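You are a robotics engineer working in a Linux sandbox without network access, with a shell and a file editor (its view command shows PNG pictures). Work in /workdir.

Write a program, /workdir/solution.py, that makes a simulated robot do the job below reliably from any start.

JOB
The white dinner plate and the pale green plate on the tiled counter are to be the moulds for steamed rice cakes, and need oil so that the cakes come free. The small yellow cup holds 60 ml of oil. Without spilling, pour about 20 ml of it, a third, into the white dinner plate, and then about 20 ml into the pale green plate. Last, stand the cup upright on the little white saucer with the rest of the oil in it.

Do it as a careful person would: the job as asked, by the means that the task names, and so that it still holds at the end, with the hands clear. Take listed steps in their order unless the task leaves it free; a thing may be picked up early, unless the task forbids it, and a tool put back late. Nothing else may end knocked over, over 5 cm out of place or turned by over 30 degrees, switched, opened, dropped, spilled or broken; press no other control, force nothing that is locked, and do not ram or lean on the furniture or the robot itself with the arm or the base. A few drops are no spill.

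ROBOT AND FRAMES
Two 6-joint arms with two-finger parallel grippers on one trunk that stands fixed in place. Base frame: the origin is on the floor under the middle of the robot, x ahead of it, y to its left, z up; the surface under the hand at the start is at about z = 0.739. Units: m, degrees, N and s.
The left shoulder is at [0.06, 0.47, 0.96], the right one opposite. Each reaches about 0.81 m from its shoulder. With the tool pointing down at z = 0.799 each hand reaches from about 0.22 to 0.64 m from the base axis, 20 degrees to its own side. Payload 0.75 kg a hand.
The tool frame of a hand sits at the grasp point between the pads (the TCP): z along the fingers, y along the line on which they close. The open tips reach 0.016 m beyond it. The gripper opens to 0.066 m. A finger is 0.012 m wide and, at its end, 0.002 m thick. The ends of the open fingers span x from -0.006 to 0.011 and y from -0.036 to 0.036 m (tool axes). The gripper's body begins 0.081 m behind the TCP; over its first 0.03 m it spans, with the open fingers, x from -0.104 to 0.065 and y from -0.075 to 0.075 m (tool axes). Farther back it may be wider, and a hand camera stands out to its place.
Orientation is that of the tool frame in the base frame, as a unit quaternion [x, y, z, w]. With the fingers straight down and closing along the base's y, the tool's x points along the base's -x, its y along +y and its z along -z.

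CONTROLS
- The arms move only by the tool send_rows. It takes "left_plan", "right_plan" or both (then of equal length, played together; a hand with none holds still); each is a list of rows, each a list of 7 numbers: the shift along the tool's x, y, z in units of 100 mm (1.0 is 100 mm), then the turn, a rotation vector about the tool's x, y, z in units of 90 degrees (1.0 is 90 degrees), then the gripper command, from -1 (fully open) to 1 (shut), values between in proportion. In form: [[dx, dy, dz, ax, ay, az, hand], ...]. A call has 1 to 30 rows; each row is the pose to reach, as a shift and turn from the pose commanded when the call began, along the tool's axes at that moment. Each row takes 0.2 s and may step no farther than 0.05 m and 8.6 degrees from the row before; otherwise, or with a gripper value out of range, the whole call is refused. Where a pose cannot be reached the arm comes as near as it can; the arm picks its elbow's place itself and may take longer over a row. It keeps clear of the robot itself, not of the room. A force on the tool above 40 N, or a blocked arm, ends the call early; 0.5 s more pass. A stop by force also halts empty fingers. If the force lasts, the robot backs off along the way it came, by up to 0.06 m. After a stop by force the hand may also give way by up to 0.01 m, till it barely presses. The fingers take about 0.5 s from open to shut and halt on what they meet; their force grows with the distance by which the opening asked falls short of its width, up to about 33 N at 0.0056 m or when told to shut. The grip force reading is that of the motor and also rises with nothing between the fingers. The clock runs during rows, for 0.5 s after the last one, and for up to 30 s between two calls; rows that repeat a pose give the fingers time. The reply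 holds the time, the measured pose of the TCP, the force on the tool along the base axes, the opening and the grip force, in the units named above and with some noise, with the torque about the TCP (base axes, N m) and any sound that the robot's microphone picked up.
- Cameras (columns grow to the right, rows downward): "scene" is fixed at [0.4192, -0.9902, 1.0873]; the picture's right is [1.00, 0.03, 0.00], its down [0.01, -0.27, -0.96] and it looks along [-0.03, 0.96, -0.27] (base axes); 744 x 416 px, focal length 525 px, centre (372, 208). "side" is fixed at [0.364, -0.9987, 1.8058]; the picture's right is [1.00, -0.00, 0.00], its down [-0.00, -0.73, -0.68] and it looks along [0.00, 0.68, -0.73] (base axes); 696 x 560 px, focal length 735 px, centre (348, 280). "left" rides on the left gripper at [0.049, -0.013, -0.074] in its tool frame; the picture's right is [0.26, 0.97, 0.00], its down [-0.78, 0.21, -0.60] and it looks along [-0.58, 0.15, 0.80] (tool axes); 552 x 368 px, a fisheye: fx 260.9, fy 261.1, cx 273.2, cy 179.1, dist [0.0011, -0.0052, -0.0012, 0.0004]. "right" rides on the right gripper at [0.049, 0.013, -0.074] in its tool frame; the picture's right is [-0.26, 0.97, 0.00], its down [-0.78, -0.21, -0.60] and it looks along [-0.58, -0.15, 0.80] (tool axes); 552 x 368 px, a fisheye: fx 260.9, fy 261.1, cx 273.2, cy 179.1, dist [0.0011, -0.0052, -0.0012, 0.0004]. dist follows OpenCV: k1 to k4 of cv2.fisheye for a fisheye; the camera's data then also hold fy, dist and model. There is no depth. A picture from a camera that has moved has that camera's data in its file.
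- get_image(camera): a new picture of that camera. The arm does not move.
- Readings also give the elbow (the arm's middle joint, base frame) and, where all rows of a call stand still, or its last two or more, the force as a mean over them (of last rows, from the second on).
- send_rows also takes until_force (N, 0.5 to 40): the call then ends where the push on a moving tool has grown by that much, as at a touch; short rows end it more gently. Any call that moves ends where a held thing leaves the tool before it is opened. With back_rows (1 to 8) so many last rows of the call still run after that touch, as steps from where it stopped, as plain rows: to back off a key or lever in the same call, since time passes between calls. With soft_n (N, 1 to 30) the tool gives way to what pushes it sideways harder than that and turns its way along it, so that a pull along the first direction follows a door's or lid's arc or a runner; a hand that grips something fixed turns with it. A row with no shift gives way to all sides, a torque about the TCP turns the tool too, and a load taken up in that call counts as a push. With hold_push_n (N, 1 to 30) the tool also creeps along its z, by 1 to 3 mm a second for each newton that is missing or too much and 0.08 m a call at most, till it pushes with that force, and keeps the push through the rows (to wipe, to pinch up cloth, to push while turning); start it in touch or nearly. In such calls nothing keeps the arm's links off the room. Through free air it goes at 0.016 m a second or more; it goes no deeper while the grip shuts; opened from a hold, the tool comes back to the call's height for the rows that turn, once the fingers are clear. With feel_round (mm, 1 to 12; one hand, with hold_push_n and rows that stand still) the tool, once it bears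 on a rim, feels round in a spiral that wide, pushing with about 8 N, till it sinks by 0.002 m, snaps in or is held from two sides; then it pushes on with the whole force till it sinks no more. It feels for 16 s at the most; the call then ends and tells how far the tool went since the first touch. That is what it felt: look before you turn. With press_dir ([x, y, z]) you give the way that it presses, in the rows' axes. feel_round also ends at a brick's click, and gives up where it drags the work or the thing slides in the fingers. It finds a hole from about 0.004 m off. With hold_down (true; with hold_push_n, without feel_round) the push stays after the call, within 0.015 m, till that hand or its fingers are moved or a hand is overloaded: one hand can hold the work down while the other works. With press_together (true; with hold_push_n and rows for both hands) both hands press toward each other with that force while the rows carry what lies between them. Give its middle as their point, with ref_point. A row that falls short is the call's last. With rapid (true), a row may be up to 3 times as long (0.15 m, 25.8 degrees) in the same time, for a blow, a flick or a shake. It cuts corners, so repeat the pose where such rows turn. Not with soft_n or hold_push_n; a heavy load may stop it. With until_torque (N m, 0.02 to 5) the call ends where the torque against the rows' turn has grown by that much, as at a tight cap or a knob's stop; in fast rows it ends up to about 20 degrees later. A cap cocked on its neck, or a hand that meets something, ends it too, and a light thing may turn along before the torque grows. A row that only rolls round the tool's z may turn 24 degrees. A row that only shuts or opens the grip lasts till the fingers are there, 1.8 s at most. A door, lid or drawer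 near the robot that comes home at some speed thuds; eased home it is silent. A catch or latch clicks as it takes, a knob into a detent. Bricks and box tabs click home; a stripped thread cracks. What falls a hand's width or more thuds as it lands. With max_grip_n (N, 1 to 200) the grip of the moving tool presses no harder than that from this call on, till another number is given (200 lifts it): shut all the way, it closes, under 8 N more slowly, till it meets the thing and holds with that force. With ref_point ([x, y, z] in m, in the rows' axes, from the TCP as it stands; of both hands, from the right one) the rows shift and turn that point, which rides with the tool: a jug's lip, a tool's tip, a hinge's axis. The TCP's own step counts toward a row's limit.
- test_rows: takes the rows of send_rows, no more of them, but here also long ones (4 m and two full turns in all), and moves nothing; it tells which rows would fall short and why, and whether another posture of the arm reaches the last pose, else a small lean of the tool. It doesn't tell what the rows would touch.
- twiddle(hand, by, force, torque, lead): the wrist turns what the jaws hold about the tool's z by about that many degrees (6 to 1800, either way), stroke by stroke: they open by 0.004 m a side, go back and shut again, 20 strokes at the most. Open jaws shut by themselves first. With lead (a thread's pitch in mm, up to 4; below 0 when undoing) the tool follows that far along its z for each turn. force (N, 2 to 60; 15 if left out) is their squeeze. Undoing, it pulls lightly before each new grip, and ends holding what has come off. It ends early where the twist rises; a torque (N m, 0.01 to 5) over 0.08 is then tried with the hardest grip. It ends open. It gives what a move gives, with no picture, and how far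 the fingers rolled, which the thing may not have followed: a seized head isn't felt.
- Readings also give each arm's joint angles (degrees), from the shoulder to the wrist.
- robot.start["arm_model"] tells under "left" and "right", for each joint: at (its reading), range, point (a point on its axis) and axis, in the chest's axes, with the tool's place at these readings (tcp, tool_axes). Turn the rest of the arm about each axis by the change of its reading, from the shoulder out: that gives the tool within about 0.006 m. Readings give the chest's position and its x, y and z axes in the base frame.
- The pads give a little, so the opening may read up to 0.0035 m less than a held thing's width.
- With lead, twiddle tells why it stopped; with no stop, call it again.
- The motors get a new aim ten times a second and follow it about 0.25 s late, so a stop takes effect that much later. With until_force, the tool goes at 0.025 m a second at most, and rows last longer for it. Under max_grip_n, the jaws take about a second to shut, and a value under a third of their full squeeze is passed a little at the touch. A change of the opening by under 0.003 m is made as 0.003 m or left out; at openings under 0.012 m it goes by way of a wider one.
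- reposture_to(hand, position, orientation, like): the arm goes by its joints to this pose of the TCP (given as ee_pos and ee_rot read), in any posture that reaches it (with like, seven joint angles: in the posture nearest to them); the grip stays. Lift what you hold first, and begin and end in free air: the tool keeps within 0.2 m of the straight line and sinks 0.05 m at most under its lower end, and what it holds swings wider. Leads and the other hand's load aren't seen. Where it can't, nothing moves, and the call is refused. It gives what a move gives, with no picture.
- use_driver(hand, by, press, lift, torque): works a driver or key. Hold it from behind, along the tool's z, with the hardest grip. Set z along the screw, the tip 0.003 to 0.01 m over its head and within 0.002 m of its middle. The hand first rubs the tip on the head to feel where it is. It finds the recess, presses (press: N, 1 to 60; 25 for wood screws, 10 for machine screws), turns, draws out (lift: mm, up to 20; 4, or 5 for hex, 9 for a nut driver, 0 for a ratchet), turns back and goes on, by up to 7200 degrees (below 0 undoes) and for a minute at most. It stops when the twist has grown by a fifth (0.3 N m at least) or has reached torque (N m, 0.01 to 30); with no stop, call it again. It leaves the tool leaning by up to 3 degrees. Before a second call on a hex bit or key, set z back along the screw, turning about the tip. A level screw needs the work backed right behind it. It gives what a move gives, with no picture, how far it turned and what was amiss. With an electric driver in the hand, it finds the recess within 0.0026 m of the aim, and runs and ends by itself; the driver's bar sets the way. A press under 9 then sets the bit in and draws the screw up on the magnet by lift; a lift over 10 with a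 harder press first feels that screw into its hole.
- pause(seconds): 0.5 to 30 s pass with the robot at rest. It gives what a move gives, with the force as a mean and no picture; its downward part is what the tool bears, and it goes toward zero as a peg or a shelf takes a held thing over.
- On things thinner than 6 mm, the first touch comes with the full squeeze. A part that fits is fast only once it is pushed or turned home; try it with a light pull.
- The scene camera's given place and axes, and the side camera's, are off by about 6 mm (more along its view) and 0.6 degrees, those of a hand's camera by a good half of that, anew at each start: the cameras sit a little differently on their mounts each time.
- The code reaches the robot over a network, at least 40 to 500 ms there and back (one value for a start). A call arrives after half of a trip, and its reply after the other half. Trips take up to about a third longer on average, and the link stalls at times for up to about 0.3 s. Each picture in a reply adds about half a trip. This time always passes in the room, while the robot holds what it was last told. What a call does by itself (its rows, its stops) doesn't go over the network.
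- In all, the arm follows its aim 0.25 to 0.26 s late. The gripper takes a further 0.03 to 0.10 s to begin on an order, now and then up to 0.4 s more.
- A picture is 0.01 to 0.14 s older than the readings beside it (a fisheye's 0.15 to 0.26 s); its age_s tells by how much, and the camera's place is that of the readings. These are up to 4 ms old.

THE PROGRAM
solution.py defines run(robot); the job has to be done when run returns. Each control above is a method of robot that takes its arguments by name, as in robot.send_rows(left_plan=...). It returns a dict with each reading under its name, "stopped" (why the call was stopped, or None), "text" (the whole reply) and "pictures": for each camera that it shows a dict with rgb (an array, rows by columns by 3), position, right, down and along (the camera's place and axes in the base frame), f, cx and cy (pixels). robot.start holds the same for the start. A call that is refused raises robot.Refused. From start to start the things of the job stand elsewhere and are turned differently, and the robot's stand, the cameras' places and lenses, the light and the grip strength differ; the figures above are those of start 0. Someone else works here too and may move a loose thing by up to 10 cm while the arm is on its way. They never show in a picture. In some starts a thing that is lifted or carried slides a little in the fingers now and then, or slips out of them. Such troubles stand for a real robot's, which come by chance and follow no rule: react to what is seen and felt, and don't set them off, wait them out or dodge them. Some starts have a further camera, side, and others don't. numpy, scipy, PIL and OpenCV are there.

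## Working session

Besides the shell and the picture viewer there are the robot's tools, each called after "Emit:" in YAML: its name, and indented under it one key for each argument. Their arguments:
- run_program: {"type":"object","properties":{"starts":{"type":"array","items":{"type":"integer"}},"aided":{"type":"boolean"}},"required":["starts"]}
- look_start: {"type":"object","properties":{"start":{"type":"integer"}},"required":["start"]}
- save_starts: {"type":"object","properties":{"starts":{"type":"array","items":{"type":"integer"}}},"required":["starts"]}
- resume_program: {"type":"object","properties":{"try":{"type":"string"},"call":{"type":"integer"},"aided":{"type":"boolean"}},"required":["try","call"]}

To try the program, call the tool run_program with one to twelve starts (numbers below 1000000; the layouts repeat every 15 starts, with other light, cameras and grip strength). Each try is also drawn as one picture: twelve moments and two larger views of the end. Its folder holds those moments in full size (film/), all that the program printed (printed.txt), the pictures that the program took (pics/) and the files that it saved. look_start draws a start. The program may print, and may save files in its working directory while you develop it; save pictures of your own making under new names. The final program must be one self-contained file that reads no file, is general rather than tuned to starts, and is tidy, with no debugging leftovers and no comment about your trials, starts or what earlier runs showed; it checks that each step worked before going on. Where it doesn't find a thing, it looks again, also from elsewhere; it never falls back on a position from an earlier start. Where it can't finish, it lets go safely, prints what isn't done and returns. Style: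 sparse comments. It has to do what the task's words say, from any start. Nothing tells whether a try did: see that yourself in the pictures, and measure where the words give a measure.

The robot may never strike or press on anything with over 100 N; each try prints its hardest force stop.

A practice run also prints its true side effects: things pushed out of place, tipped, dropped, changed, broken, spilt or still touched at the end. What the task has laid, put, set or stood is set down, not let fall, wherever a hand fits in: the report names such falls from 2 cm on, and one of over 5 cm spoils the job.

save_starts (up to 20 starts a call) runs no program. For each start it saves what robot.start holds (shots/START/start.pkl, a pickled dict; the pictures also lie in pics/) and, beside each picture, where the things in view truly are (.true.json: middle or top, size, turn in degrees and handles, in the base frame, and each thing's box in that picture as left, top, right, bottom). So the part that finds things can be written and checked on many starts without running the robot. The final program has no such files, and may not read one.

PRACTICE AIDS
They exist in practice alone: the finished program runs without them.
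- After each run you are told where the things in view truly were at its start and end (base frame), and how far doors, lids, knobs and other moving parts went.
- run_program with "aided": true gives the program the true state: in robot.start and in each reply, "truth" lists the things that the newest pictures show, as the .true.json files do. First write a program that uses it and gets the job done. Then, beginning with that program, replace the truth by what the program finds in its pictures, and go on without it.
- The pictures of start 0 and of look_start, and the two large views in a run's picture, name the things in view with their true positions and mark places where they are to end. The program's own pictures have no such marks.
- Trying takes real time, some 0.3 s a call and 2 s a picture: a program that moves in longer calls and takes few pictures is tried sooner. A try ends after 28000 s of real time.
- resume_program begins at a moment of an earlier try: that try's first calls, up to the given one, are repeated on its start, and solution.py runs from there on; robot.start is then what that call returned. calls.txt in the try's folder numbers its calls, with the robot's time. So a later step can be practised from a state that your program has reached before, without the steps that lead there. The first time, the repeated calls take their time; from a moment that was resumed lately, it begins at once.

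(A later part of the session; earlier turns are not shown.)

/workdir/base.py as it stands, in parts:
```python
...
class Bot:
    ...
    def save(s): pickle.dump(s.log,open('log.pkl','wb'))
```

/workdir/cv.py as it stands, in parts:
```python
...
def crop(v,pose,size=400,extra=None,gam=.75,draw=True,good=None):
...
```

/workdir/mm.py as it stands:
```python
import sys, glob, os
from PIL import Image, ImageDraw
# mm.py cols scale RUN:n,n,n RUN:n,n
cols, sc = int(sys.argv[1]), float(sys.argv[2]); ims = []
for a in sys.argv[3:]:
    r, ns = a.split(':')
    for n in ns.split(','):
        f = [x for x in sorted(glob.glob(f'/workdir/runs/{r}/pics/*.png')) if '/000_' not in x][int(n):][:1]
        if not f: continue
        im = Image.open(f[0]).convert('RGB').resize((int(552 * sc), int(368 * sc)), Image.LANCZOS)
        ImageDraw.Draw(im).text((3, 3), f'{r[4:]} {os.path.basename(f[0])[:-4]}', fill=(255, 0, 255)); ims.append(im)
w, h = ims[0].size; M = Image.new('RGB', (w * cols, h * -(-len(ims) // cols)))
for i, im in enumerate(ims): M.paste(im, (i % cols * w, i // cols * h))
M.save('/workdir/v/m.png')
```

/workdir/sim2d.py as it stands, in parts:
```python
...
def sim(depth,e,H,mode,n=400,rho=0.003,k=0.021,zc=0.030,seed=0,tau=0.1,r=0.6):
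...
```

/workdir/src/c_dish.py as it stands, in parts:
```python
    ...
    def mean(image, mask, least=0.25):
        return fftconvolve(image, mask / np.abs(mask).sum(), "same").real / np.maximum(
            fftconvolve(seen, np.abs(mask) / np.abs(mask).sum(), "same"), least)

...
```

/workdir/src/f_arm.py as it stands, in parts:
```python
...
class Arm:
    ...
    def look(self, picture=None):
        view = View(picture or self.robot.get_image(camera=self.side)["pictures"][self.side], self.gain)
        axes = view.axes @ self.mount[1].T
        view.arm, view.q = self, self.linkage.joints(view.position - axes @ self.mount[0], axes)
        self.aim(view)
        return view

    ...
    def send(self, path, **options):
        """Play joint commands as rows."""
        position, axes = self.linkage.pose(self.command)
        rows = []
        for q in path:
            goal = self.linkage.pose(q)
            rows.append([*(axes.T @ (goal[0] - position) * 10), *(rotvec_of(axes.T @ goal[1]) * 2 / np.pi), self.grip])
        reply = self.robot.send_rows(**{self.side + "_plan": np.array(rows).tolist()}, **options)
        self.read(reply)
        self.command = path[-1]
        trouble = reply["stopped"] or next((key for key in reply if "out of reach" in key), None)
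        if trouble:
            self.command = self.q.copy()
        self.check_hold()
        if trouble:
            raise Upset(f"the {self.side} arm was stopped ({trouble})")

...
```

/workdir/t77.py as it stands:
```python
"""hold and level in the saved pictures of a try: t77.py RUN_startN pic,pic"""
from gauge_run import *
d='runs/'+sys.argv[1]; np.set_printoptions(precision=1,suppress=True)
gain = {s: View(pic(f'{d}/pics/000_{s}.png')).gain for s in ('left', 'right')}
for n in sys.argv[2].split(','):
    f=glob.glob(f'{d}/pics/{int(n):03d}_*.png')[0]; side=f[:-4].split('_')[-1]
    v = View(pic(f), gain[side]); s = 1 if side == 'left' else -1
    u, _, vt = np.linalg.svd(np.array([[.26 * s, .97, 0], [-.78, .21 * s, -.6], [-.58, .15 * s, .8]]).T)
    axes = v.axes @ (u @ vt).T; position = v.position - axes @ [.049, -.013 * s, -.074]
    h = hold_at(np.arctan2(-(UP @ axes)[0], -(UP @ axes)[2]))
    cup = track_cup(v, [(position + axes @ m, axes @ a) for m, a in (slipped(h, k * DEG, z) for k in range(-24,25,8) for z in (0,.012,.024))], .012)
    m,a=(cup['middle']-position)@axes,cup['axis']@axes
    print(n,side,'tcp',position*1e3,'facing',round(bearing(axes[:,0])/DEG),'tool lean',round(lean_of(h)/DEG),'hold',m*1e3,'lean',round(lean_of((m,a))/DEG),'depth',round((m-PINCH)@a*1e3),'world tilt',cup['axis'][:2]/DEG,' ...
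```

View /workdir/v/m.png

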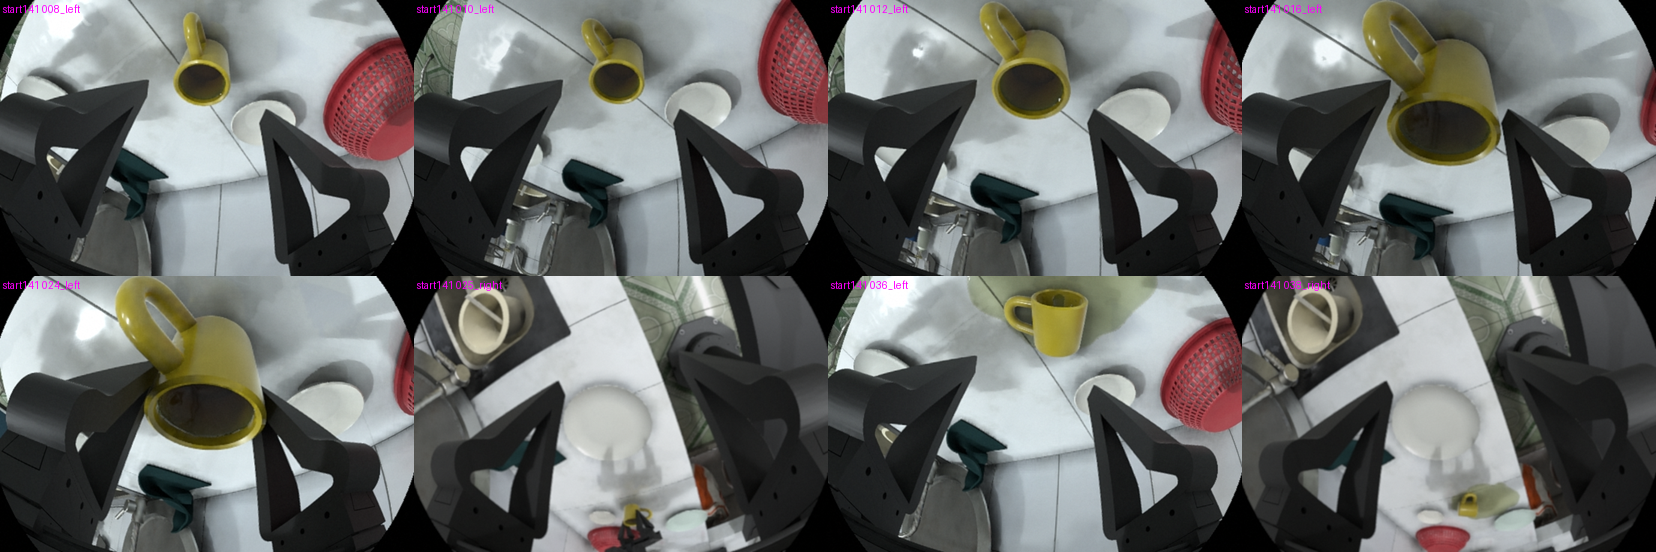

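```bash
cd /workdir && ls runs/037_start141/film; python3 t77.py 037_start141 16,24; ls runs/037_start138/film;  cat runs/037_start138/calls.txt | tr '\n' ';' | sed 's/send_rows/r/g; s/get_image/IMG/g; s/ s / /g' | cut -c1500-3000
```

```text
00_0s.png
01_5s.png
02_13s.png
03_25s.png
04_30s.png
05_36s.png
06_42s.png
07_50s.png
08_56s.png
09_69s.png
10_75s.png
11_79s.png
16 left tcp [551.9  86.6 786.2] facing 115 tool lean 16 hold [-3.3 -1.4 -5.7] lean 16 depth 17 world tilt [-3.  -1.2] rim [551.1  84.5 792.6] True
24 left tcp [551.9  86.  797.3] facing 115 tool lean 16 hold [ -2.3   0.1 -12.3] lean 16 depth 23 world tilt [-2.6 -1.6] rim [551.   86.8 809.8] True
00_0s.png
01_23s.png
02_39s.png
03_60s.png
04_82s.png
05_109s.png
06_131s.png
07_166s.png
08_210s.png
09_268s.png
10_316s.png
11_380s.png
1 255.6 IMG;132 258.7 r;133 260.6 r;134 262.5 r;135 262.8 IMG;136 265.1 r;137 265.4 IMG;138 267.7 r;139 268.1 IMG;140 270.4 r;141 272.3 r;142 272.7 IMG;143 275.5 r;144 277.4 r;145 279.6 r;146 281.5 r;147 283.6 r;148 284.8 r;149 286.3 r;150 288.0 r;151 290.3 r;152 293.7 r;153 297.0 r;154 297.3 IMG;155 299.6 r;156 299.9 IMG;157 302.6 r;158 304.4 pause;159 304.8 IMG;160 307.3 r;161 309.4 r;162 311.5 r;163 313.4 r;164 315.2 pause;165 315.6 IMG;166 318.1 r;167 320.6 r;168 322.0 r;169 324.1 r;170 324.5 IMG;171 327.5 r;172 329.0 r;173 330.7 r;174 333.2 r;175 335.8 r;176 336.2 IMG;177 338.5 r;178 338.8 IMG;179 343.1 r;180 343.5 IMG;181 347.6 r;182 348.0 IMG;183 352.2 r;184 352.5 IMG;185 356.7 r;186 357.1 IMG;187 361.3 r;188 361.7 IMG;189 365.9 r;190 366.3 IMG;191 370.4 r;192 370.8 IMG;193 374.9 r;194 375.3 IMG;195 379.5 r;196 379.9 IMG;
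```

View /workdir/runs/037_start141/film.png

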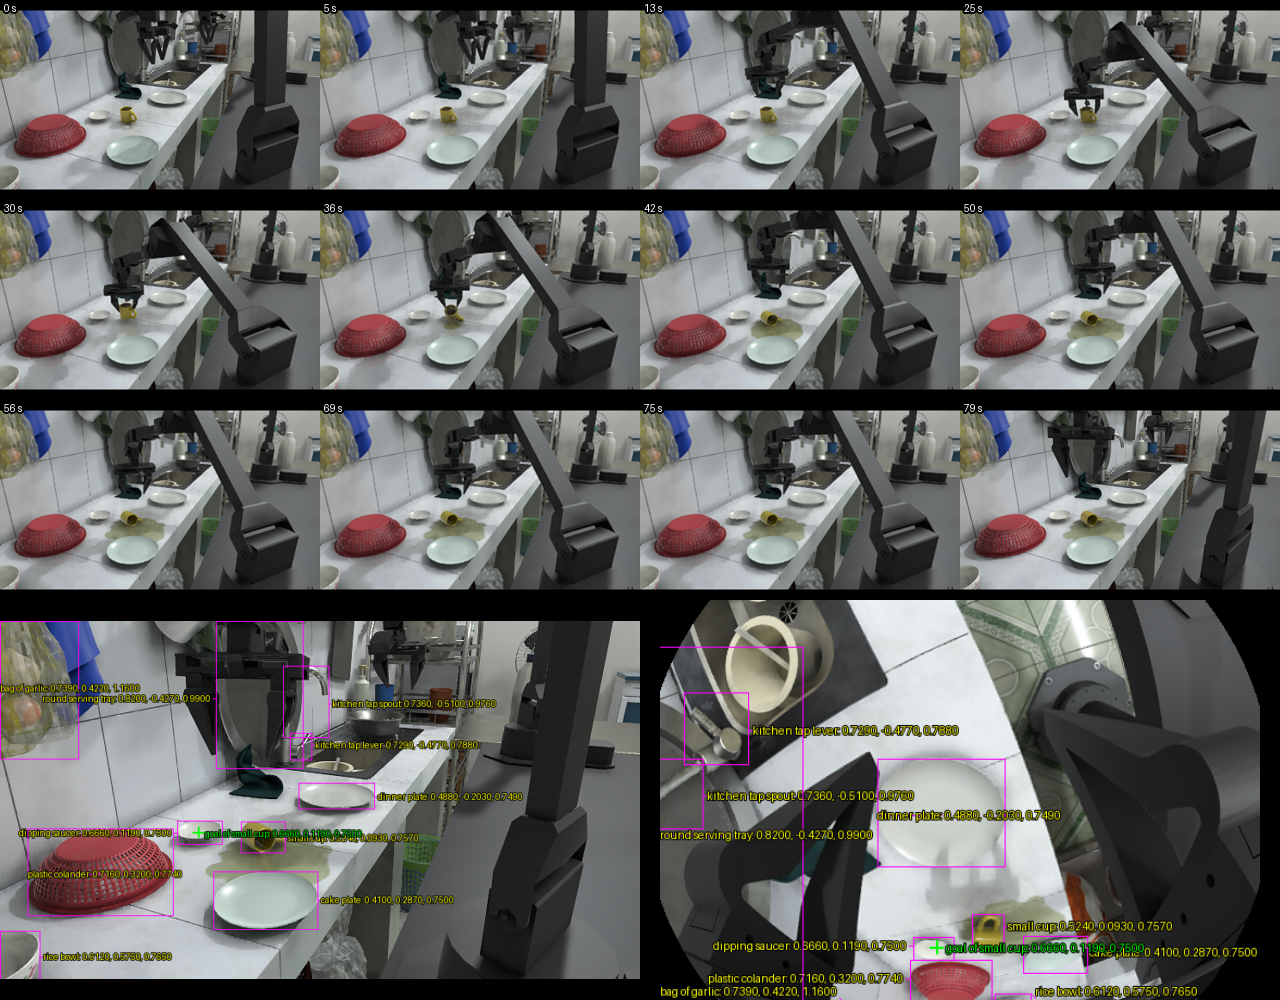

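```bash
cd /workdir && python3 - <<'E'
from PIL import Image
fs=['03_25s','04_30s','05_36s','06_42s']
ims=[Image.open(f'runs/037_start141/film/{f}.png').convert('RGB') for f in fs]
print(ims[0].size)
w,h=ims[0].size
box=(int(w*.25),int(h*.35),int(w*.58),int(h*.8))
M=Image.new('RGB',(1600,1220))
for i,im in enumerate(ims): M.paste(im.crop(box).resize((800,610),Image.LANCZOS),(i%2*800,i//2*610))
M.save('v/m.png')
E
```

```text
(640, 400)
```

View /workdir/v/m.png

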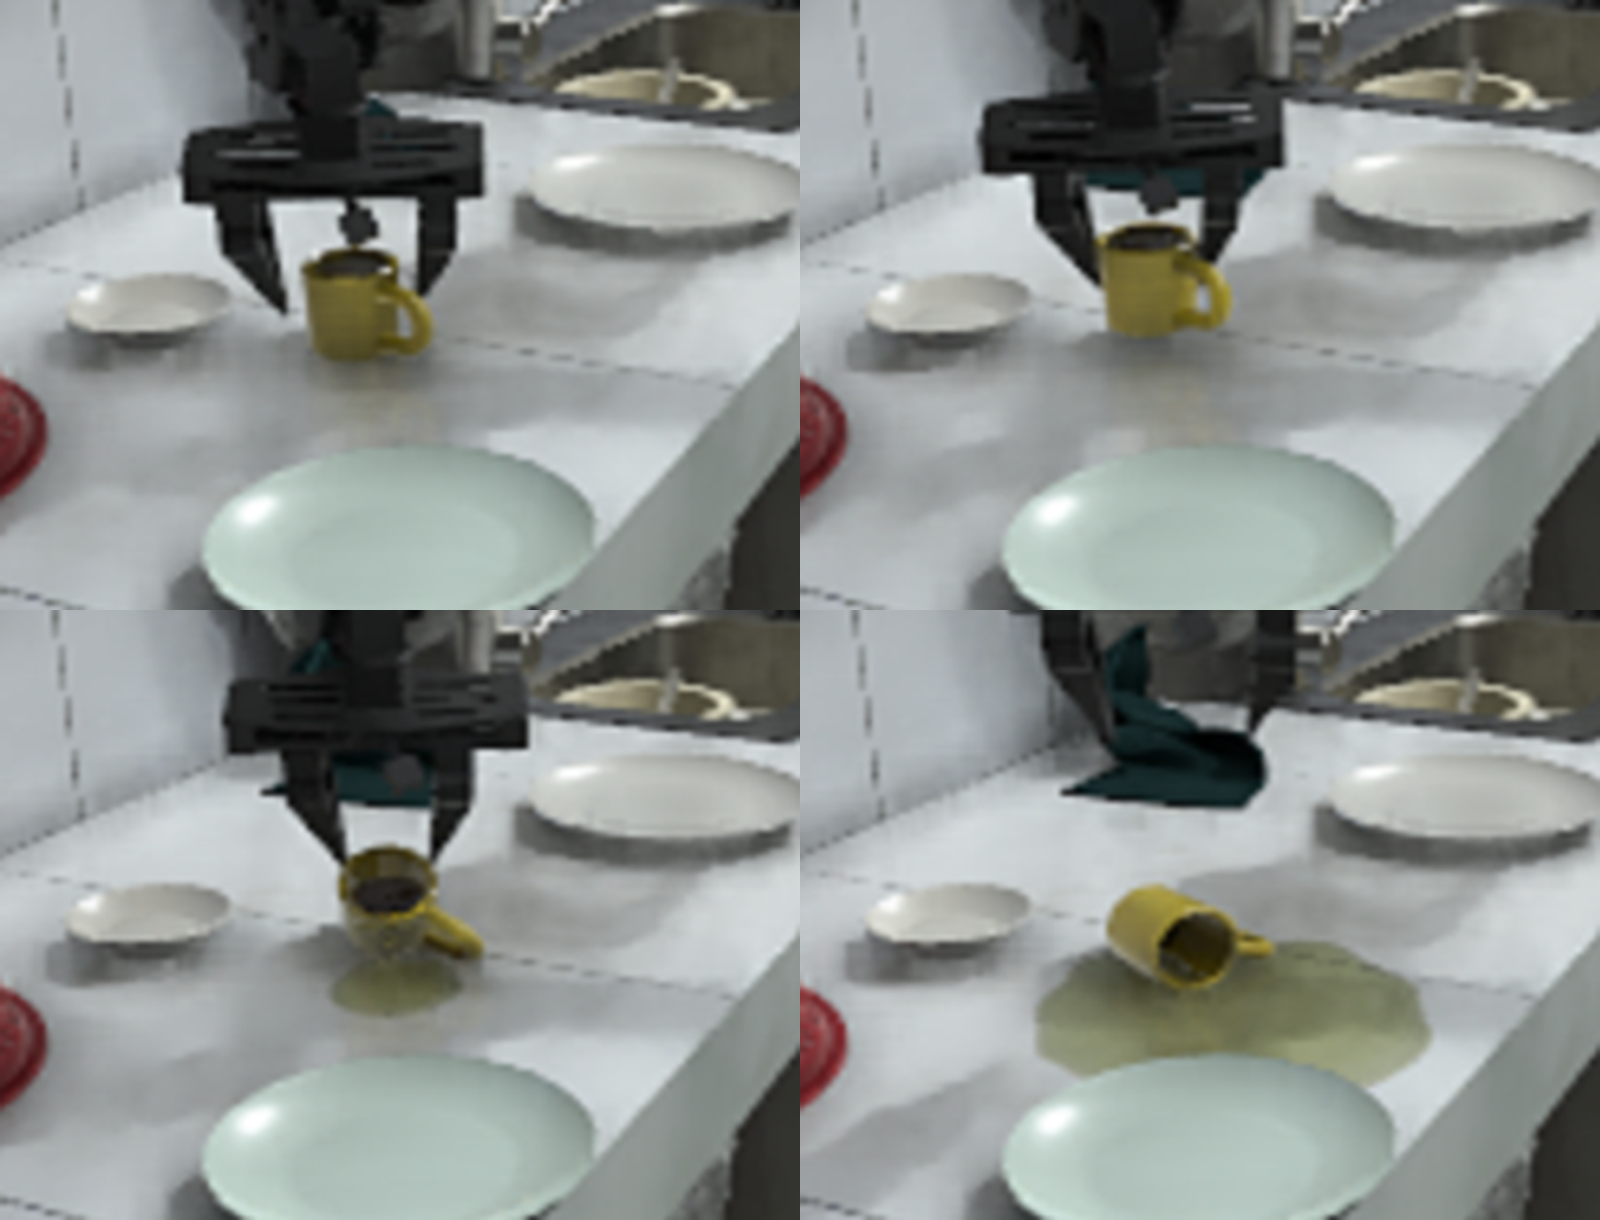

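```bash
cd /workdir && cat runs/037_start138/calls.txt | tr '\n' ';' | sed 's/send_rows/r/g; s/get_image/IMG/g; s/ s / /g' | cut -c1150-1700; echo; python3 t77.py 037_start138 151,152,162,163,168,170,173,176,189,192,195,201,207,214 2>&1 | cut -c1-200; python3 mm.py 4 0.75 037_start138:37,38,40,41,42,43,44,45,46,47,48,49
```

```text
r;105 189.6 r;106 190.0 IMG;107 192.2 r;108 192.6 IMG;109 194.9 r;110 195.3 IMG;111 197.5 r;112 199.4 r;113 201.3 r;114 201.7 IMG;115 203.9 r;116 209.6 r;117 213.4 pause;118 217.1 r;119 226.0 pause;120 226.4 IMG;121 227.3 IMG;122 229.3 r;123 229.7 IMG;124 231.6 r;125 236.7 r;126 240.6 pause;127 244.5 r;128 253.4 pause;129 253.8 IMG;130 254.7 IMG;131 255.6 IMG;132 258.7 r;133 260.6 r;134 262.5 r;135 262.8 IMG;136 265.1 r;137 265.4 IMG;138 267.7 r;139 268.1 IMG;140 270.4 r;141 272.3 r;142 272.7 IMG;143 275.5 r;144 277.4 r;145 279.6 r;146 281.5 r;1

151 left tcp [455.  224.8 804.8] facing 74 tool lean -3 hold [  3.6   3.5 -20.3] lean -9 depth 30 world tilt [1.9 5.9] rim [459.3 226.1 825.1] False
152 left tcp [455.  224.9 804.9] facing 74 tool lean -3 hold [  3.7   3.5 -20.6] lean -9 depth 30 world tilt [2.3 5.1] rim [459.4 226.3 825.5] False
162 left tcp [455.9 224.7 804.7] facing 74 tool lean -3 hold [  6.9   2.7 -24.1] lean -7 depth 34 world tilt [2.1 3.1] rim [460.4 229.2 829.1] True
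163 left tcp [456.1 224.8 804.9] facing 74 tool lean -3 hold [  6.9   2.7 -24.1] lean -7 depth 34 world tilt [2.1 3.2] rim [460.5 229.3 829.3] True
168 left tcp [425.4 147.  802.1] facing 73 tool lean -5 hold [  6.    3.  -22.1] lean -10 depth 32 world tilt [2.3 4.2] rim [429.7 149.9 824.7] True
170 left tcp [413.5 121.8 801. ] facing 74 tool lean -6 hold [  4.1   3.  -17.2] lean -19 depth 26 world tilt [ 5.  12.4] rim [417.2 123.2 818.5] False
173 left tcp [404.1  96.  800.8] facing 74 tool lean -6 hold [  3.4   2.7 -17.3] lean -17 depth 26 world tilt [ 2.5 10.8] rim [407.4  96.7 818.3] False
176 left tcp [384.5  43.6 799.2] facing 74 tool lean -7 hold [  6.8   2.6 -23.9] lean -7 depth 34 world tilt [ 0.9 -0.8] rim [388.4  46.4 823.7] True
189 right tcp [351.7 -24.9 875.7] facing -108 tool lean 26 hold [-13.8  -0.   66.9] lean 36 depth -35 world tilt [-5.4 13. ] rim [368.8  13.1 821.7] False
192 right tcp [370.9  13.8 830.8] facing -101 tool lean 26 hold [-1.7 -2.5 21.8] lean 39 depth -6 world tilt [-2.4 13.6] rim [377.1  23.8 812.2] False
195 right tcp [382.6  37.6 785.5] facing -98 tool lean 26 hold [-8.4  4.1 -4.6] lean 28 depth 19 world tilt [-3.   1.8] rim [379.   43.8 793. ] True
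201 right tcp [376.2  39.  784.5] facing -99 tool lean 26 hold [-8.8 -2.  -5.7] lean 28 depth 20 world tilt [-2.8  1.8] rim [378.6  44.  793.6] True
207 right tcp [381.1  43.9 807.3] facing -98 tool lean 27 hold [ -8.7   0.  -10.4] lean 28 depth 24 world tilt [-3.6  1.2] rim [380.8  47.  820.5] True
214 right tcp [348.8 -10.2 883.5] facing -138 tool lean 28 hold [ -6.1   5.8 -11.8] lean 25 depth 24 world tilt [-3.2 -0.8] rim [344.3  -5.3 896.4] False
```

View /workdir/v/m.png

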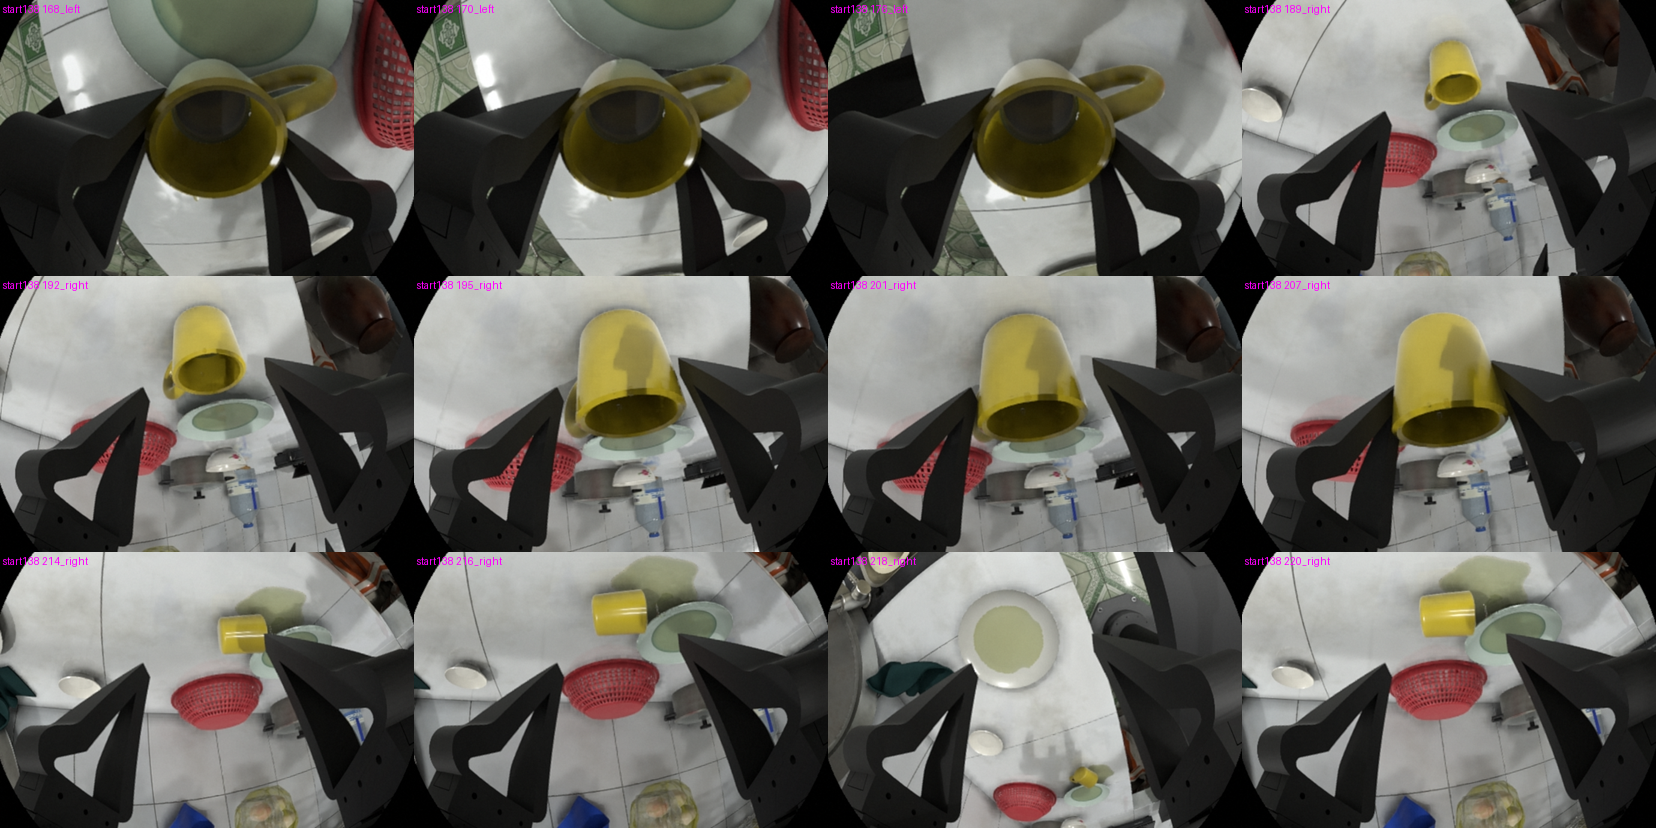

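```bash
cd /workdir && grep -h "^GRASP_DEPTH\|^CARRY\|^PINCH" src_old*/a_head.py | tr '\n' ';'; echo; cat t79.py; python3 t79.py 032 | cut -c1-220; python3 t79.py 033 | cut -c1-220; head -30 sim2d.py
```

```text
GRASP_DEPTH = 0.018;CARRY = 0.042;PINCH = np.array([0.004, 0.0, 0.010]);GRASP_DEPTH = 0.028;CARRY = 0.028;GRASP_DEPTH = 0.018;CARRY = 0.042;PINCH = np.array([0.004, 0.0, 0.010]);GRASP_DEPTH = 0.028;CARRY = 0.042;PINCH = np.array([0.004, 0.0, 0.010]);GRASP_DEPTH = 0.032;CARRY = 0.034;PINCH = np.array([0.004, 0.0, 0.010]);GRASP_DEPTH = 0.032;CARRY = 0.034;PINCH = np.array([0.004, 0.0, 0.010]);GRASP_DEPTH = 0.020;CARRY = 0.034;PINCH = np.array([0.004, 0.0, 0.010]);GRASP_DEPTH = 0.028;CARRY = 0.028;PINCH = np.array([0.004, 0.0, 0.010]);GRASP_DEPTH = 0.028;CARRY = 0.028;PINCH = np.array([0.004, 0.0, 0.010]);GRASP_DEPTH = 0.028;CARRY = 0.028;
import sys,glob,re,numpy as np
F,O=[],[]
for d in sorted(x for g in sys.argv[1:] for x in glob.glob(f'runs/{g}_*')):
    L=open(d+'/trace.txt').read().split('\n'); first=False
    for l in L:
        if ' pic ' in l: mode=l.split()[5]
        if 'in hand' in l and 'None' in l and mode=='watch': print(d,l[:100])
        if 'in hand' in l and 'None' not in l:
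            a=[np.array(x.split(),float) for x in re.findall(r'\[([^\]]*)\]',l)]
            if mode=='close_on': first=True
            elif mode=='watch':
                ax=lambda v:np.array([*np.radians(v),-np.sqrt(1-np.sum(np.radians(v)**2))])
                ang=np.degrees(np.arccos(min(ax(a[1])@ax(a[3]),1)))
                dep=lambda m,v:(m-[4,0,10])@ax(v)
                r=(np.linalg.norm(a[0]-a[2]),ang,dep(a[2],a[3])-dep(a[0],a[1]),dep(a[0],a[1]))
                (F if first else O).append(r)
                if r[0]>4 or r[1]>4.5: print(d[5:],l.split()[0],'first' if first else 'later',np.round(r,1),a[1],a[3])
                first=False
for X in (F,O):
    X=np.array(X); print(len(X),np.percentile(X,[50,90,97],0).round(1).tolist())
032_start116 29 later [ 3.   6.  -0.7 31.3] [-2.1  0.3] [-8.1  0.3]
032_start15 45 later [ 5.8  1.5 -5.7 34.3] [2. 0.] [0.6 0.6]
032_start18 29 first [23.8  3.2 24.2  1.7] [-12.   -1.2] [-9.3  0.4]
032_start18 54 first [23.5  2.  23.5  3.2] [-9.4 -1.7] [-8.8  0.2]
032_start18 85 later [29.3  1.5 29.3 -1.1] [-12.4  -1.5] [-11.8  -0.1]
032_start18 177 later [24.9  4.5 24.6  6. ] [5.  1.2] [ 0.7 -0.2]
032_start25 34 later [ 4.9  3.8 -3.4 31.4] [-16.2   0.1] [-12.5  -0. ]
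032_start25 78 later [ 2.1  4.5 -0.6 29.4] [ 4.9 -0.1] [ 0.4 -0.2]
032_start25 114 first [17.9  7.2 18.1  8.1] [-33.1  -2.7] [-27.3  -0.7]
032_start25 143 later [26.1 10.6 26.1 -2.9] [-35.7   1.8] [-27.1  -0.5]
032_start25 172 later [25.  14.4 25.  -2.5] [-38.6   1.3] [-27.   -0.7]
032_start25 203 later [ 5.5  6.5 -2.1 25.8] [-32.5   0.3] [-27.   0.]
032_start26 21 later [27.1 15.7 24.4  7.9] [ 7.7 -4.3] [-7.2  0.5]
032_start26 123 later [ 5.5  8.1 -5.1 37.5] [11.6 -0.1] [3.6 0.5]
032_start62 16 first [21.8  5.2 21.8  8.9] [5.3 0.2] [0.1 0.5]
032_start62 81 later [21.4  2.3 21.4  5.7] [ 5.9 -1.9] [6.3 0.4]
032_start63 16 first [17.9  2.  17.7 10.9] [-8.3 -1.7] [-8.2  0.3]
032_start63 102 later [21.4  9.4 20.5  9.8] [ 9.5 -2. ] [0.5 0.5]
032_start63 127 first [20.9  9.1 18.1 13.4] [7.  5.3] [-0.2 -0.2]
032_start63 200 later [24.4 25.3 19.2  4.5] [-45.9  -3.5] [-27.1  -0.4]
032_start63 233 later [ 2.2  4.7 -0.1 24. ] [-31.   -0.7] [-27.   -0.3]
032_start94 55 later [ 2.   4.5 -0.6 30.6] [ 5. -0.] [0.5 0.2]
032_start94 104 later [ 4.2  1.   4.2 24.9] [ 1.2 -0.3] [ 0.2 -0. ]
032_start97 119 later [ 5.   5.9 -2.1 24.5] [-35.4   0.4] [-30.6   0.4]
52 [[0.5, 0.5, -0.0, 28.1], [16.4, 3.1, 16.0, 30.6], [22.6, 6.1, 22.6, 31.2]]
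191 [[0.1, 0.1, 0.0, 29.2], [2.1, 3.8, 0.1, 32.2], [22.3, 6.9, 20.8, 33.8]]
033_start120 82 first [21.   6.3 21.   7. ] [ 6.  -1.3] [-0.1  0.2]
033_start25 135 later [29.9  8.8 30.1 -5.2] [-35.   -1.8] [-27.8  -0.1]
033_start26 134 later [28.6  4.  28.7 -3.9] [-22.8  -0.6] [-19.2   0.4]
033_start62 44 first [18.2  7.2 17.9 10.3] [-1.4  2. ] [-8.4  0.3]
033_start62 93 later [ 2.8  6.8 -1.  28.2] [-1.2  0.2] [-8.   0.4]
033_start82 121 first [ 4.   1.8  1.7 23.9] [-32.    0.5] [-30.5   0.1]
033_start83 87 later [ 2.5  6.1 -0.4 26.3] [-14.4  -0.3] [-8.4 -0.3]
033_start83 124 first [19.4 11.4 19.3  4.9] [-44.7  -2.2] [-36.9  -0.1]
033_start83 154 later [17.5 12.2 16.3  9.5] [-42.8  -1.7] [-33.8  -1. ]
033_start86 18 first [14.7 11.4 13.6 12.6] [ 3.1 -1.5] [-8.2  0.1]
033_start86 81 later [ 3.6  5.6 -0.4 27.5] [-6.2  0.3] [-11.7   0.3]
44 [[0.5, 0.5, 0.1, 26.5], [3.4, 1.7, 1.4, 30.6], [19.1, 10.2, 18.9, 31.9]]
171 [[0.1, 0.1, -0.0, 29.6], [1.6, 2.5, 0.1, 30.9], [3.5, 4.3, 0.3, 32.5]]
import numpy as np
g=9.81
def sim(depth,e,H,mode,n=400,rho=0.003,k=0.021,zc=0.030,seed=0,tau=0.1,r=0.6):
    rng=np.random.default_rng(seed)
    d=depth+rng.normal(0,0.0015,n); Hh=H+rng.normal(0,0.0025,n)
    # CoM position relative to pinch (x toward the handle, z up); th>0 tips the top toward +x
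    x=np.full(n,e); z=d-zc; th=np.zeros(n); vx=np.zeros(n); vz=np.zeros(n); w=np.zeros(n)
    floor=d-0.055-Hh
    f0=1.6*r**rng.random(n); phase=np.zeros(n); dt=1e-4
    peak=np.zeros(n); land=np.full(n,np.nan); slosh=np.zeros(n); sv=np.zeros(n); speak=np.zeros(n); out=np.zeros(n,bool); frozen=np.zeros(n,bool)
    z0=z.copy(); const=rng.random(n)*1.05
    for i in range(6000):
        t=i*dt
        f=f0*r**int(t/tau) if mode=='steps' else (1.6*np.exp(-t/(tau/-np.log(r))) if mode=='fade' else const)
        c,s=np.cos(th),np.sin(th)
        ax,az=x-e*c, z+e*s            # axis point at CoM depth
        along=-az/c                   # from there up the axis to the pad's height
        along=np.minimum(along,zc); px,pz=ax+along*s,az+along*c
        out|=(az+zc*c<-0.0035)|(np.abs(px)>0.009)
        rx,rz=px-x,pz-z
        ux,uz=vx+w*rz, vz-w*rx
        sp=np.sqrt(ux**2+uz**2+(rho*w)**2+0.002**2); F=np.where(out,0,f*g)/sp
        Fx,Fz=-F*ux,-F*uz; T=-F*rho**2*w+Fx*rz-Fz*rx
        for sx in (-0.0205,0.0205):
            bx,bz=sx-e,zc-0.055
            rx,rz=bx*c+bz*s,-bx*s+bz*c
            pen=floor-(z+rz); ux,uz=vx+w*rz,vz-w*rx
            N=np.where(pen>0,np.maximum(1e5*pen-500*uz,0),0); Ft=-0.6*N*ux/np.sqrt(ux**2+0.02**2)
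            land=np.where((pen>0)&np.isnan(land),th,land)
            Fx=Fx+Ft; Fz=Fz+N; T=T+Ft*rz-N*rx
```

```bash
cd /workdir && python3 gauge_run.py 037; for r in 019 020 021 022 023 024 025 026 027 028 029 032 033 035 037; do d=$(ls -d runs/${r}_* | head -1); echo -n "$r: "; grep -h "^GRASP_DEPTH\|^CARRY" $d/solution.py | tr '\n' ' '; echo; done
```

```text
start135 r59 r59 r59 r59 r59 r58 r59 r59 r58 r58 r58 r39 r39 r40 r39 r40 r38 l40 l39 l39 l39 l40 l40 l39 l38 l38 l20 l20 l20 l20 l21 l22 l21
start136 - r59 r58 r59 r59 r59 r58 r58 r58 r59 r59 r38 r38 r38 r38 r38 r38 r38 l39 l38 l38 l38 l37 l38 l38 l38 l38 l19 l19 l19 l20 l20 l20 l20 - - - - -
start137 l59 l60 l59 r59 r59 r60 r59 r59 r58 r58 r59 r59 r58 r58 r39 r39 r40 r40 r40 r40 l40 l41 l41 l41 l41 l41 l41 l41 l41 l22 l22 l22 l22 l22 l22
start138 r59 r59 r59 r59 r60 r60 r60 r60 r60 r61 r39 r39 r39 r39 r38 r37 l37 l37 l37 l37 l36 l36 l36 l36 l19 l19 l20 l17 l17 l17 l18 l18 l18
start139 l59 l59 l60 r59 r59 r59 r59 r58 r58 r58 r58 r59 r60 r38 r38 r39 r39 r39 r39 r39 l40 l39 l39 l39 l38 l38 l39 l40 l40 l21 l20 l22 l18 l18 l19 l20 l19 l19 l19
start140 r59 r59 r59 r59 r59 r59 r59 r59 r59 r59 r59 r59 r40 r40 r40 r40 r40 r40 r40 l40 l40 l40 l40 l40 l40 l40 l40 l21 l21 l21 l20 l20 l21 l21 l21 l22 l22 l22 l22
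start141 l59 l59
start142 r59 r59 r59 r59 r58 r58 r58 r58 r58 r59 r38 r38 r38 r38 r38 r38 r38 l39 l39 l39 l39 l39 l39 l39 l39 l18 l18 l19 l20 l20 l20 l20
start143 - r59 r59 r59 r59 r59 r58 r59 r57 r58 r58 r38 r37 r37 r37 r37 r37 l38 l38 l38 l38 l38 l38 l37 l37 l37 l22 l22 l18 l18 l18 l18 l23 l19 l19 l20
start144 r59 r59 r59 r59 r59 r58 r59 r59 r58 r59 r41 r41 r42 r40 r39 r40 r40 r40 r40 l40 l40 l40 l40 l40 l40 l40 l40 l40 l21 l21 l21 l21 l21 l22 l22 l22 - - - - - - - - - l22 - - - - -
start145 r59 r59 r59 r59 r59 r59 r58 r59 r59 r59 r60 r39 r39 r39 r40 r40 r40 - l40 l40 l39 l39 l40 l39 l40 l40 l40 l21 l21 l21 l19 l19 l20 l20 l20 l20
start146 r59 r59 r59 r59 r59 r58 r59 r58 r58 r58 r58 r59 r38 r38 r39 r39 r39 r39 l39 l39 l38 l39 l38 l39 l39 l39 l39 l21 l21 l21 l18 l18 l19 l19 l19 l19 - - - - - -
019: GRASP_DEPTH = 0.028 CARRY = 0.042 
020: GRASP_DEPTH = 0.028 CARRY = 0.042 
021: GRASP_DEPTH = 0.028 CARRY = 0.042 
022: GRASP_DEPTH = 0.032 CARRY = 0.034 
023: GRASP_DEPTH = 0.032 CARRY = 0.034 
024: GRASP_DEPTH = 0.032 CARRY = 0.034 
025: GRASP_DEPTH = 0.032 CARRY = 0.034 
026: GRASP_DEPTH = 0.020 CARRY = 0.034 
027: GRASP_DEPTH = 0.028 CARRY = 0.028 
028: GRASP_DEPTH = 0.028 CARRY = 0.028 
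029: GRASP_DEPTH = 0.028 CARRY = 0.028 
032: GRASP_DEPTH = 0.028 CARRY = 0.028 
033: GRASP_DEPTH = 0.028 CARRY = 0.028 
035: GRASP_DEPTH = 0.028 CARRY = 0.028 
037: GRASP_DEPTH = 0.028 CARRY = 0.028 
```

```bash
cd /workdir && sed -n 30,80p sim2d.py; grep -n "GRASP_DEPTH\|hold_at\|is_shallow\|CARRY" src/*.py | cut -c1-170
```

```text
            Fx=Fx+Ft; Fz=Fz+N; T=T+Ft*rz-N*rx
        vx+=Fx*dt; vz+=(Fz-g)*dt; w+=T/k**2*dt; x+=vx*dt; z+=vz*dt; th+=w*dt
        peak=np.maximum(peak,np.abs(th))
    return np.degrees(land),np.degrees(peak),out
if __name__=='__main__':
    for mode in ('steps','fade','const'):
        print(mode)
        for name,depth,e in (('b',.040,.0026),('B',.033,.0026),('old',.023,.0026),('E',.033,.0015),('28',.028,.0015),('24',.024,.0015),('20',.020,.0015),('16',.016,.0015),('12',.012,.0015)):
            l,p,o=sim(depth,e,0.034,mode)
            print(f' {name:4s} land',np.nanpercentile(np.abs(l),[10,50,90]).round(0),'peak',np.percentile(p,[10,50,90,98]).round(0),'out',o.mean().round(2),'tipped',(p>45).mean().round(2))
src/a_head.py:36:GRASP_DEPTH = 0.028
src/a_head.py:37:CARRY = 0.028
src/f_arm.py:18:def hold_at(lean):
src/f_arm.py:21:    return PINCH + (GRASP_DEPTH - 0.007 * abs(axis[0])) * axis, axis
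src/f_arm.py:104:        return np.maximum(*(self.strain(*stance(hold, place + rise * UP, facing)) for rise in (0, CARRY)))
src/i_job.py:19:def is_shallow(hold):
src/i_job.py:20:    return depth_of(hold) < 0.6 * GRASP_DEPTH
src/i_job.py:131:            arm.move(stance(hold_at(lean * DEG), place, mirror * towards * DEG + np.pi))
src/i_job.py:201:                cost = cost + onward(hold_at(lean))
src/i_job.py:203:                row[:] = cost + arm.effort(hold_at(lean), places[:, None], handles[:, None] - OFFSETS)
src/i_job.py:226:        return self.arms[number], hold_at(LEANS[lean]), handle[0] - OFFSETS[offset]
src/i_job.py:250:            if not any(np.isfinite(self.goal_costs(arm, hold_at(lean), goal).min() + use_cost(lean, 0.0, goal))
src/i_job.py:312:        arm.move(stance(arm.hold, place + (CARRY - 0.006) * UP, facing), 0.07)
src/i_job.py:331:        if angle_between(view.held[1], UP) > (35 if is_shallow(arm.hold) else 6) * DEG:
src/i_job.py:334:        if is_shallow(arm.hold) or (brimming and has_shifted(before, arm.hold)):
src/i_job.py:345:        lack = COUNTER + CUP_HEIGHT + CARRY - (position + axes @ hold[0])[2]
src/i_job.py:364:            self.carry(arm, stance(arm.hold, place + CARRY * UP, facing))
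src/i_job.py:461:                       else stance(arm.hold, self.seat() + (CARRY - 0.005) * UP, facing))
src/i_job.py:520:                arm.move(stance(arm.hold, flat(place) + max(place[2], COUNTER + CUP_HEIGHT + CARRY) * UP, arm.facing()))
```

```bash
cd /workdir && cat > t89.py <<'E'
from sim2d import *
for ml,zc,e in ((60,.0292,.0015),(40,.0313,.0017),(20,.032,.002)):
  for mode in ('fade','const'):
    print(ml,mode)
    for depth in (.025,.028,.031,.034,.037):
        l,p,o=sim(depth,e,0.029,mode,n=300,zc=zc)
        print(f'  {depth*1e3:.0f} land',np.nanpercentile(np.abs(l),[10,50,90]).round(0),'peak',np.percentile(p,[10,50,90,98]).round(0),'out',o.mean().round(2),'tipped',(p>45).mean().round(2))
E
time python3 t89.py
```

```text
60 fade
  25 land [11. 12. 14.] peak [11. 12. 14. 15.] out 0.58 tipped 0.0
  28 land [13. 15. 17.] peak [13. 15. 17. 18.] out 0.2 tipped 0.0
  31 land [16. 18. 20.] peak [16. 18. 20. 21.] out 0.05 tipped 0.0
  34 land [19. 21. 23.] peak [19. 21. 23. 24.] out 0.21 tipped 0.0
  37 land [22. 24. 26.] peak [22. 24. 26. 27.] out 0.42 tipped 0.0
60 const
  25 land [0. 4. 9.] peak [ 1.  4. 12. 16.] out 0.58 tipped 0.0
  28 land [ 1.  4. 11.] peak [ 1.  5. 14. 21.] out 0.17 tipped 0.0
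  31 land [ 1.  5. 14.] peak [ 1.  5. 17. 30.] out 0.02 tipped 0.0
  34 land [ 1.  5. 19.] peak [ 1.  5. 21. 44.] out 0.03 tipped 0.02
  37 land [ 1.  5. 25.] peak [  1.   5.  25. 181.] out 0.07 tipped 0.05
40 fade
  25 land [11. 12. 14.] peak [11. 12. 14. 15.] out 0.58 tipped 0.0
  28 land [13. 14. 17.] peak [13. 14. 17. 18.] out 0.2 tipped 0.0
  31 land [16. 18. 20.] peak [16. 18. 20. 21.] out 0.04 tipped 0.0
  34 land [19. 21. 23.] peak [19. 21. 23. 25.] out 0.2 tipped 0.0
  37 land [22. 25. 27.] peak [22. 25. 27. 29.] out 0.63 tipped 0.0
40 const
  25 land [1. 4. 9.] peak [ 1.  4. 12. 15.] out 0.58 tipped 0.0
  28 land [ 1.  4. 11.] peak [ 1.  5. 14. 20.] out 0.18 tipped 0.0
  31 land [ 1.  5. 14.] peak [ 1.  5. 17. 26.] out 0.02 tipped 0.0
  34 land [ 1.  6. 18.] peak [ 1.  6. 21. 37.] out 0.02 tipped 0.0
  37 land [ 1.  6. 24.] peak [  1.   6.  25. 181.] out 0.06 tipped 0.04
20 fade
  25 land [12. 14. 16.] peak [12. 14. 16. 17.] out 0.58 tipped 0.0
  28 land [15. 16. 19.] peak [15. 16. 19. 20.] out 0.23 tipped 0.0
  31 land [18. 20. 23.] peak [18. 20. 23. 24.] out 0.43 tipped 0.0
  34 land [21. 24. 27.] peak [21. 24. 27. 29.] out 0.88 tipped 0.0
  37 land [26. 28. 31.] peak [26. 28. 31. 33.] out 0.79 tipped 0.0
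20 const
  25 land [ 1.  4. 11.] peak [ 1.  5. 13. 17.] out 0.57 tipped 0.0
  28 land [ 1.  5. 13.] peak [ 1.  6. 16. 21.] out 0.17 tipped 0.0
  31 land [ 1.  6. 16.] peak [ 1.  6. 19. 28.] out 0.02 tipped 0.0
  34 land [ 1.  6. 20.] peak [ 1.  7. 23. 38.] out 0.03 tipped 0.0
  37 land [ 1.  7. 26.] peak [  1.   7.  28. 181.] out 0.09 tipped 0.04
real	0m18.515s
user	0m17.985s
sys	0m0.031s
```

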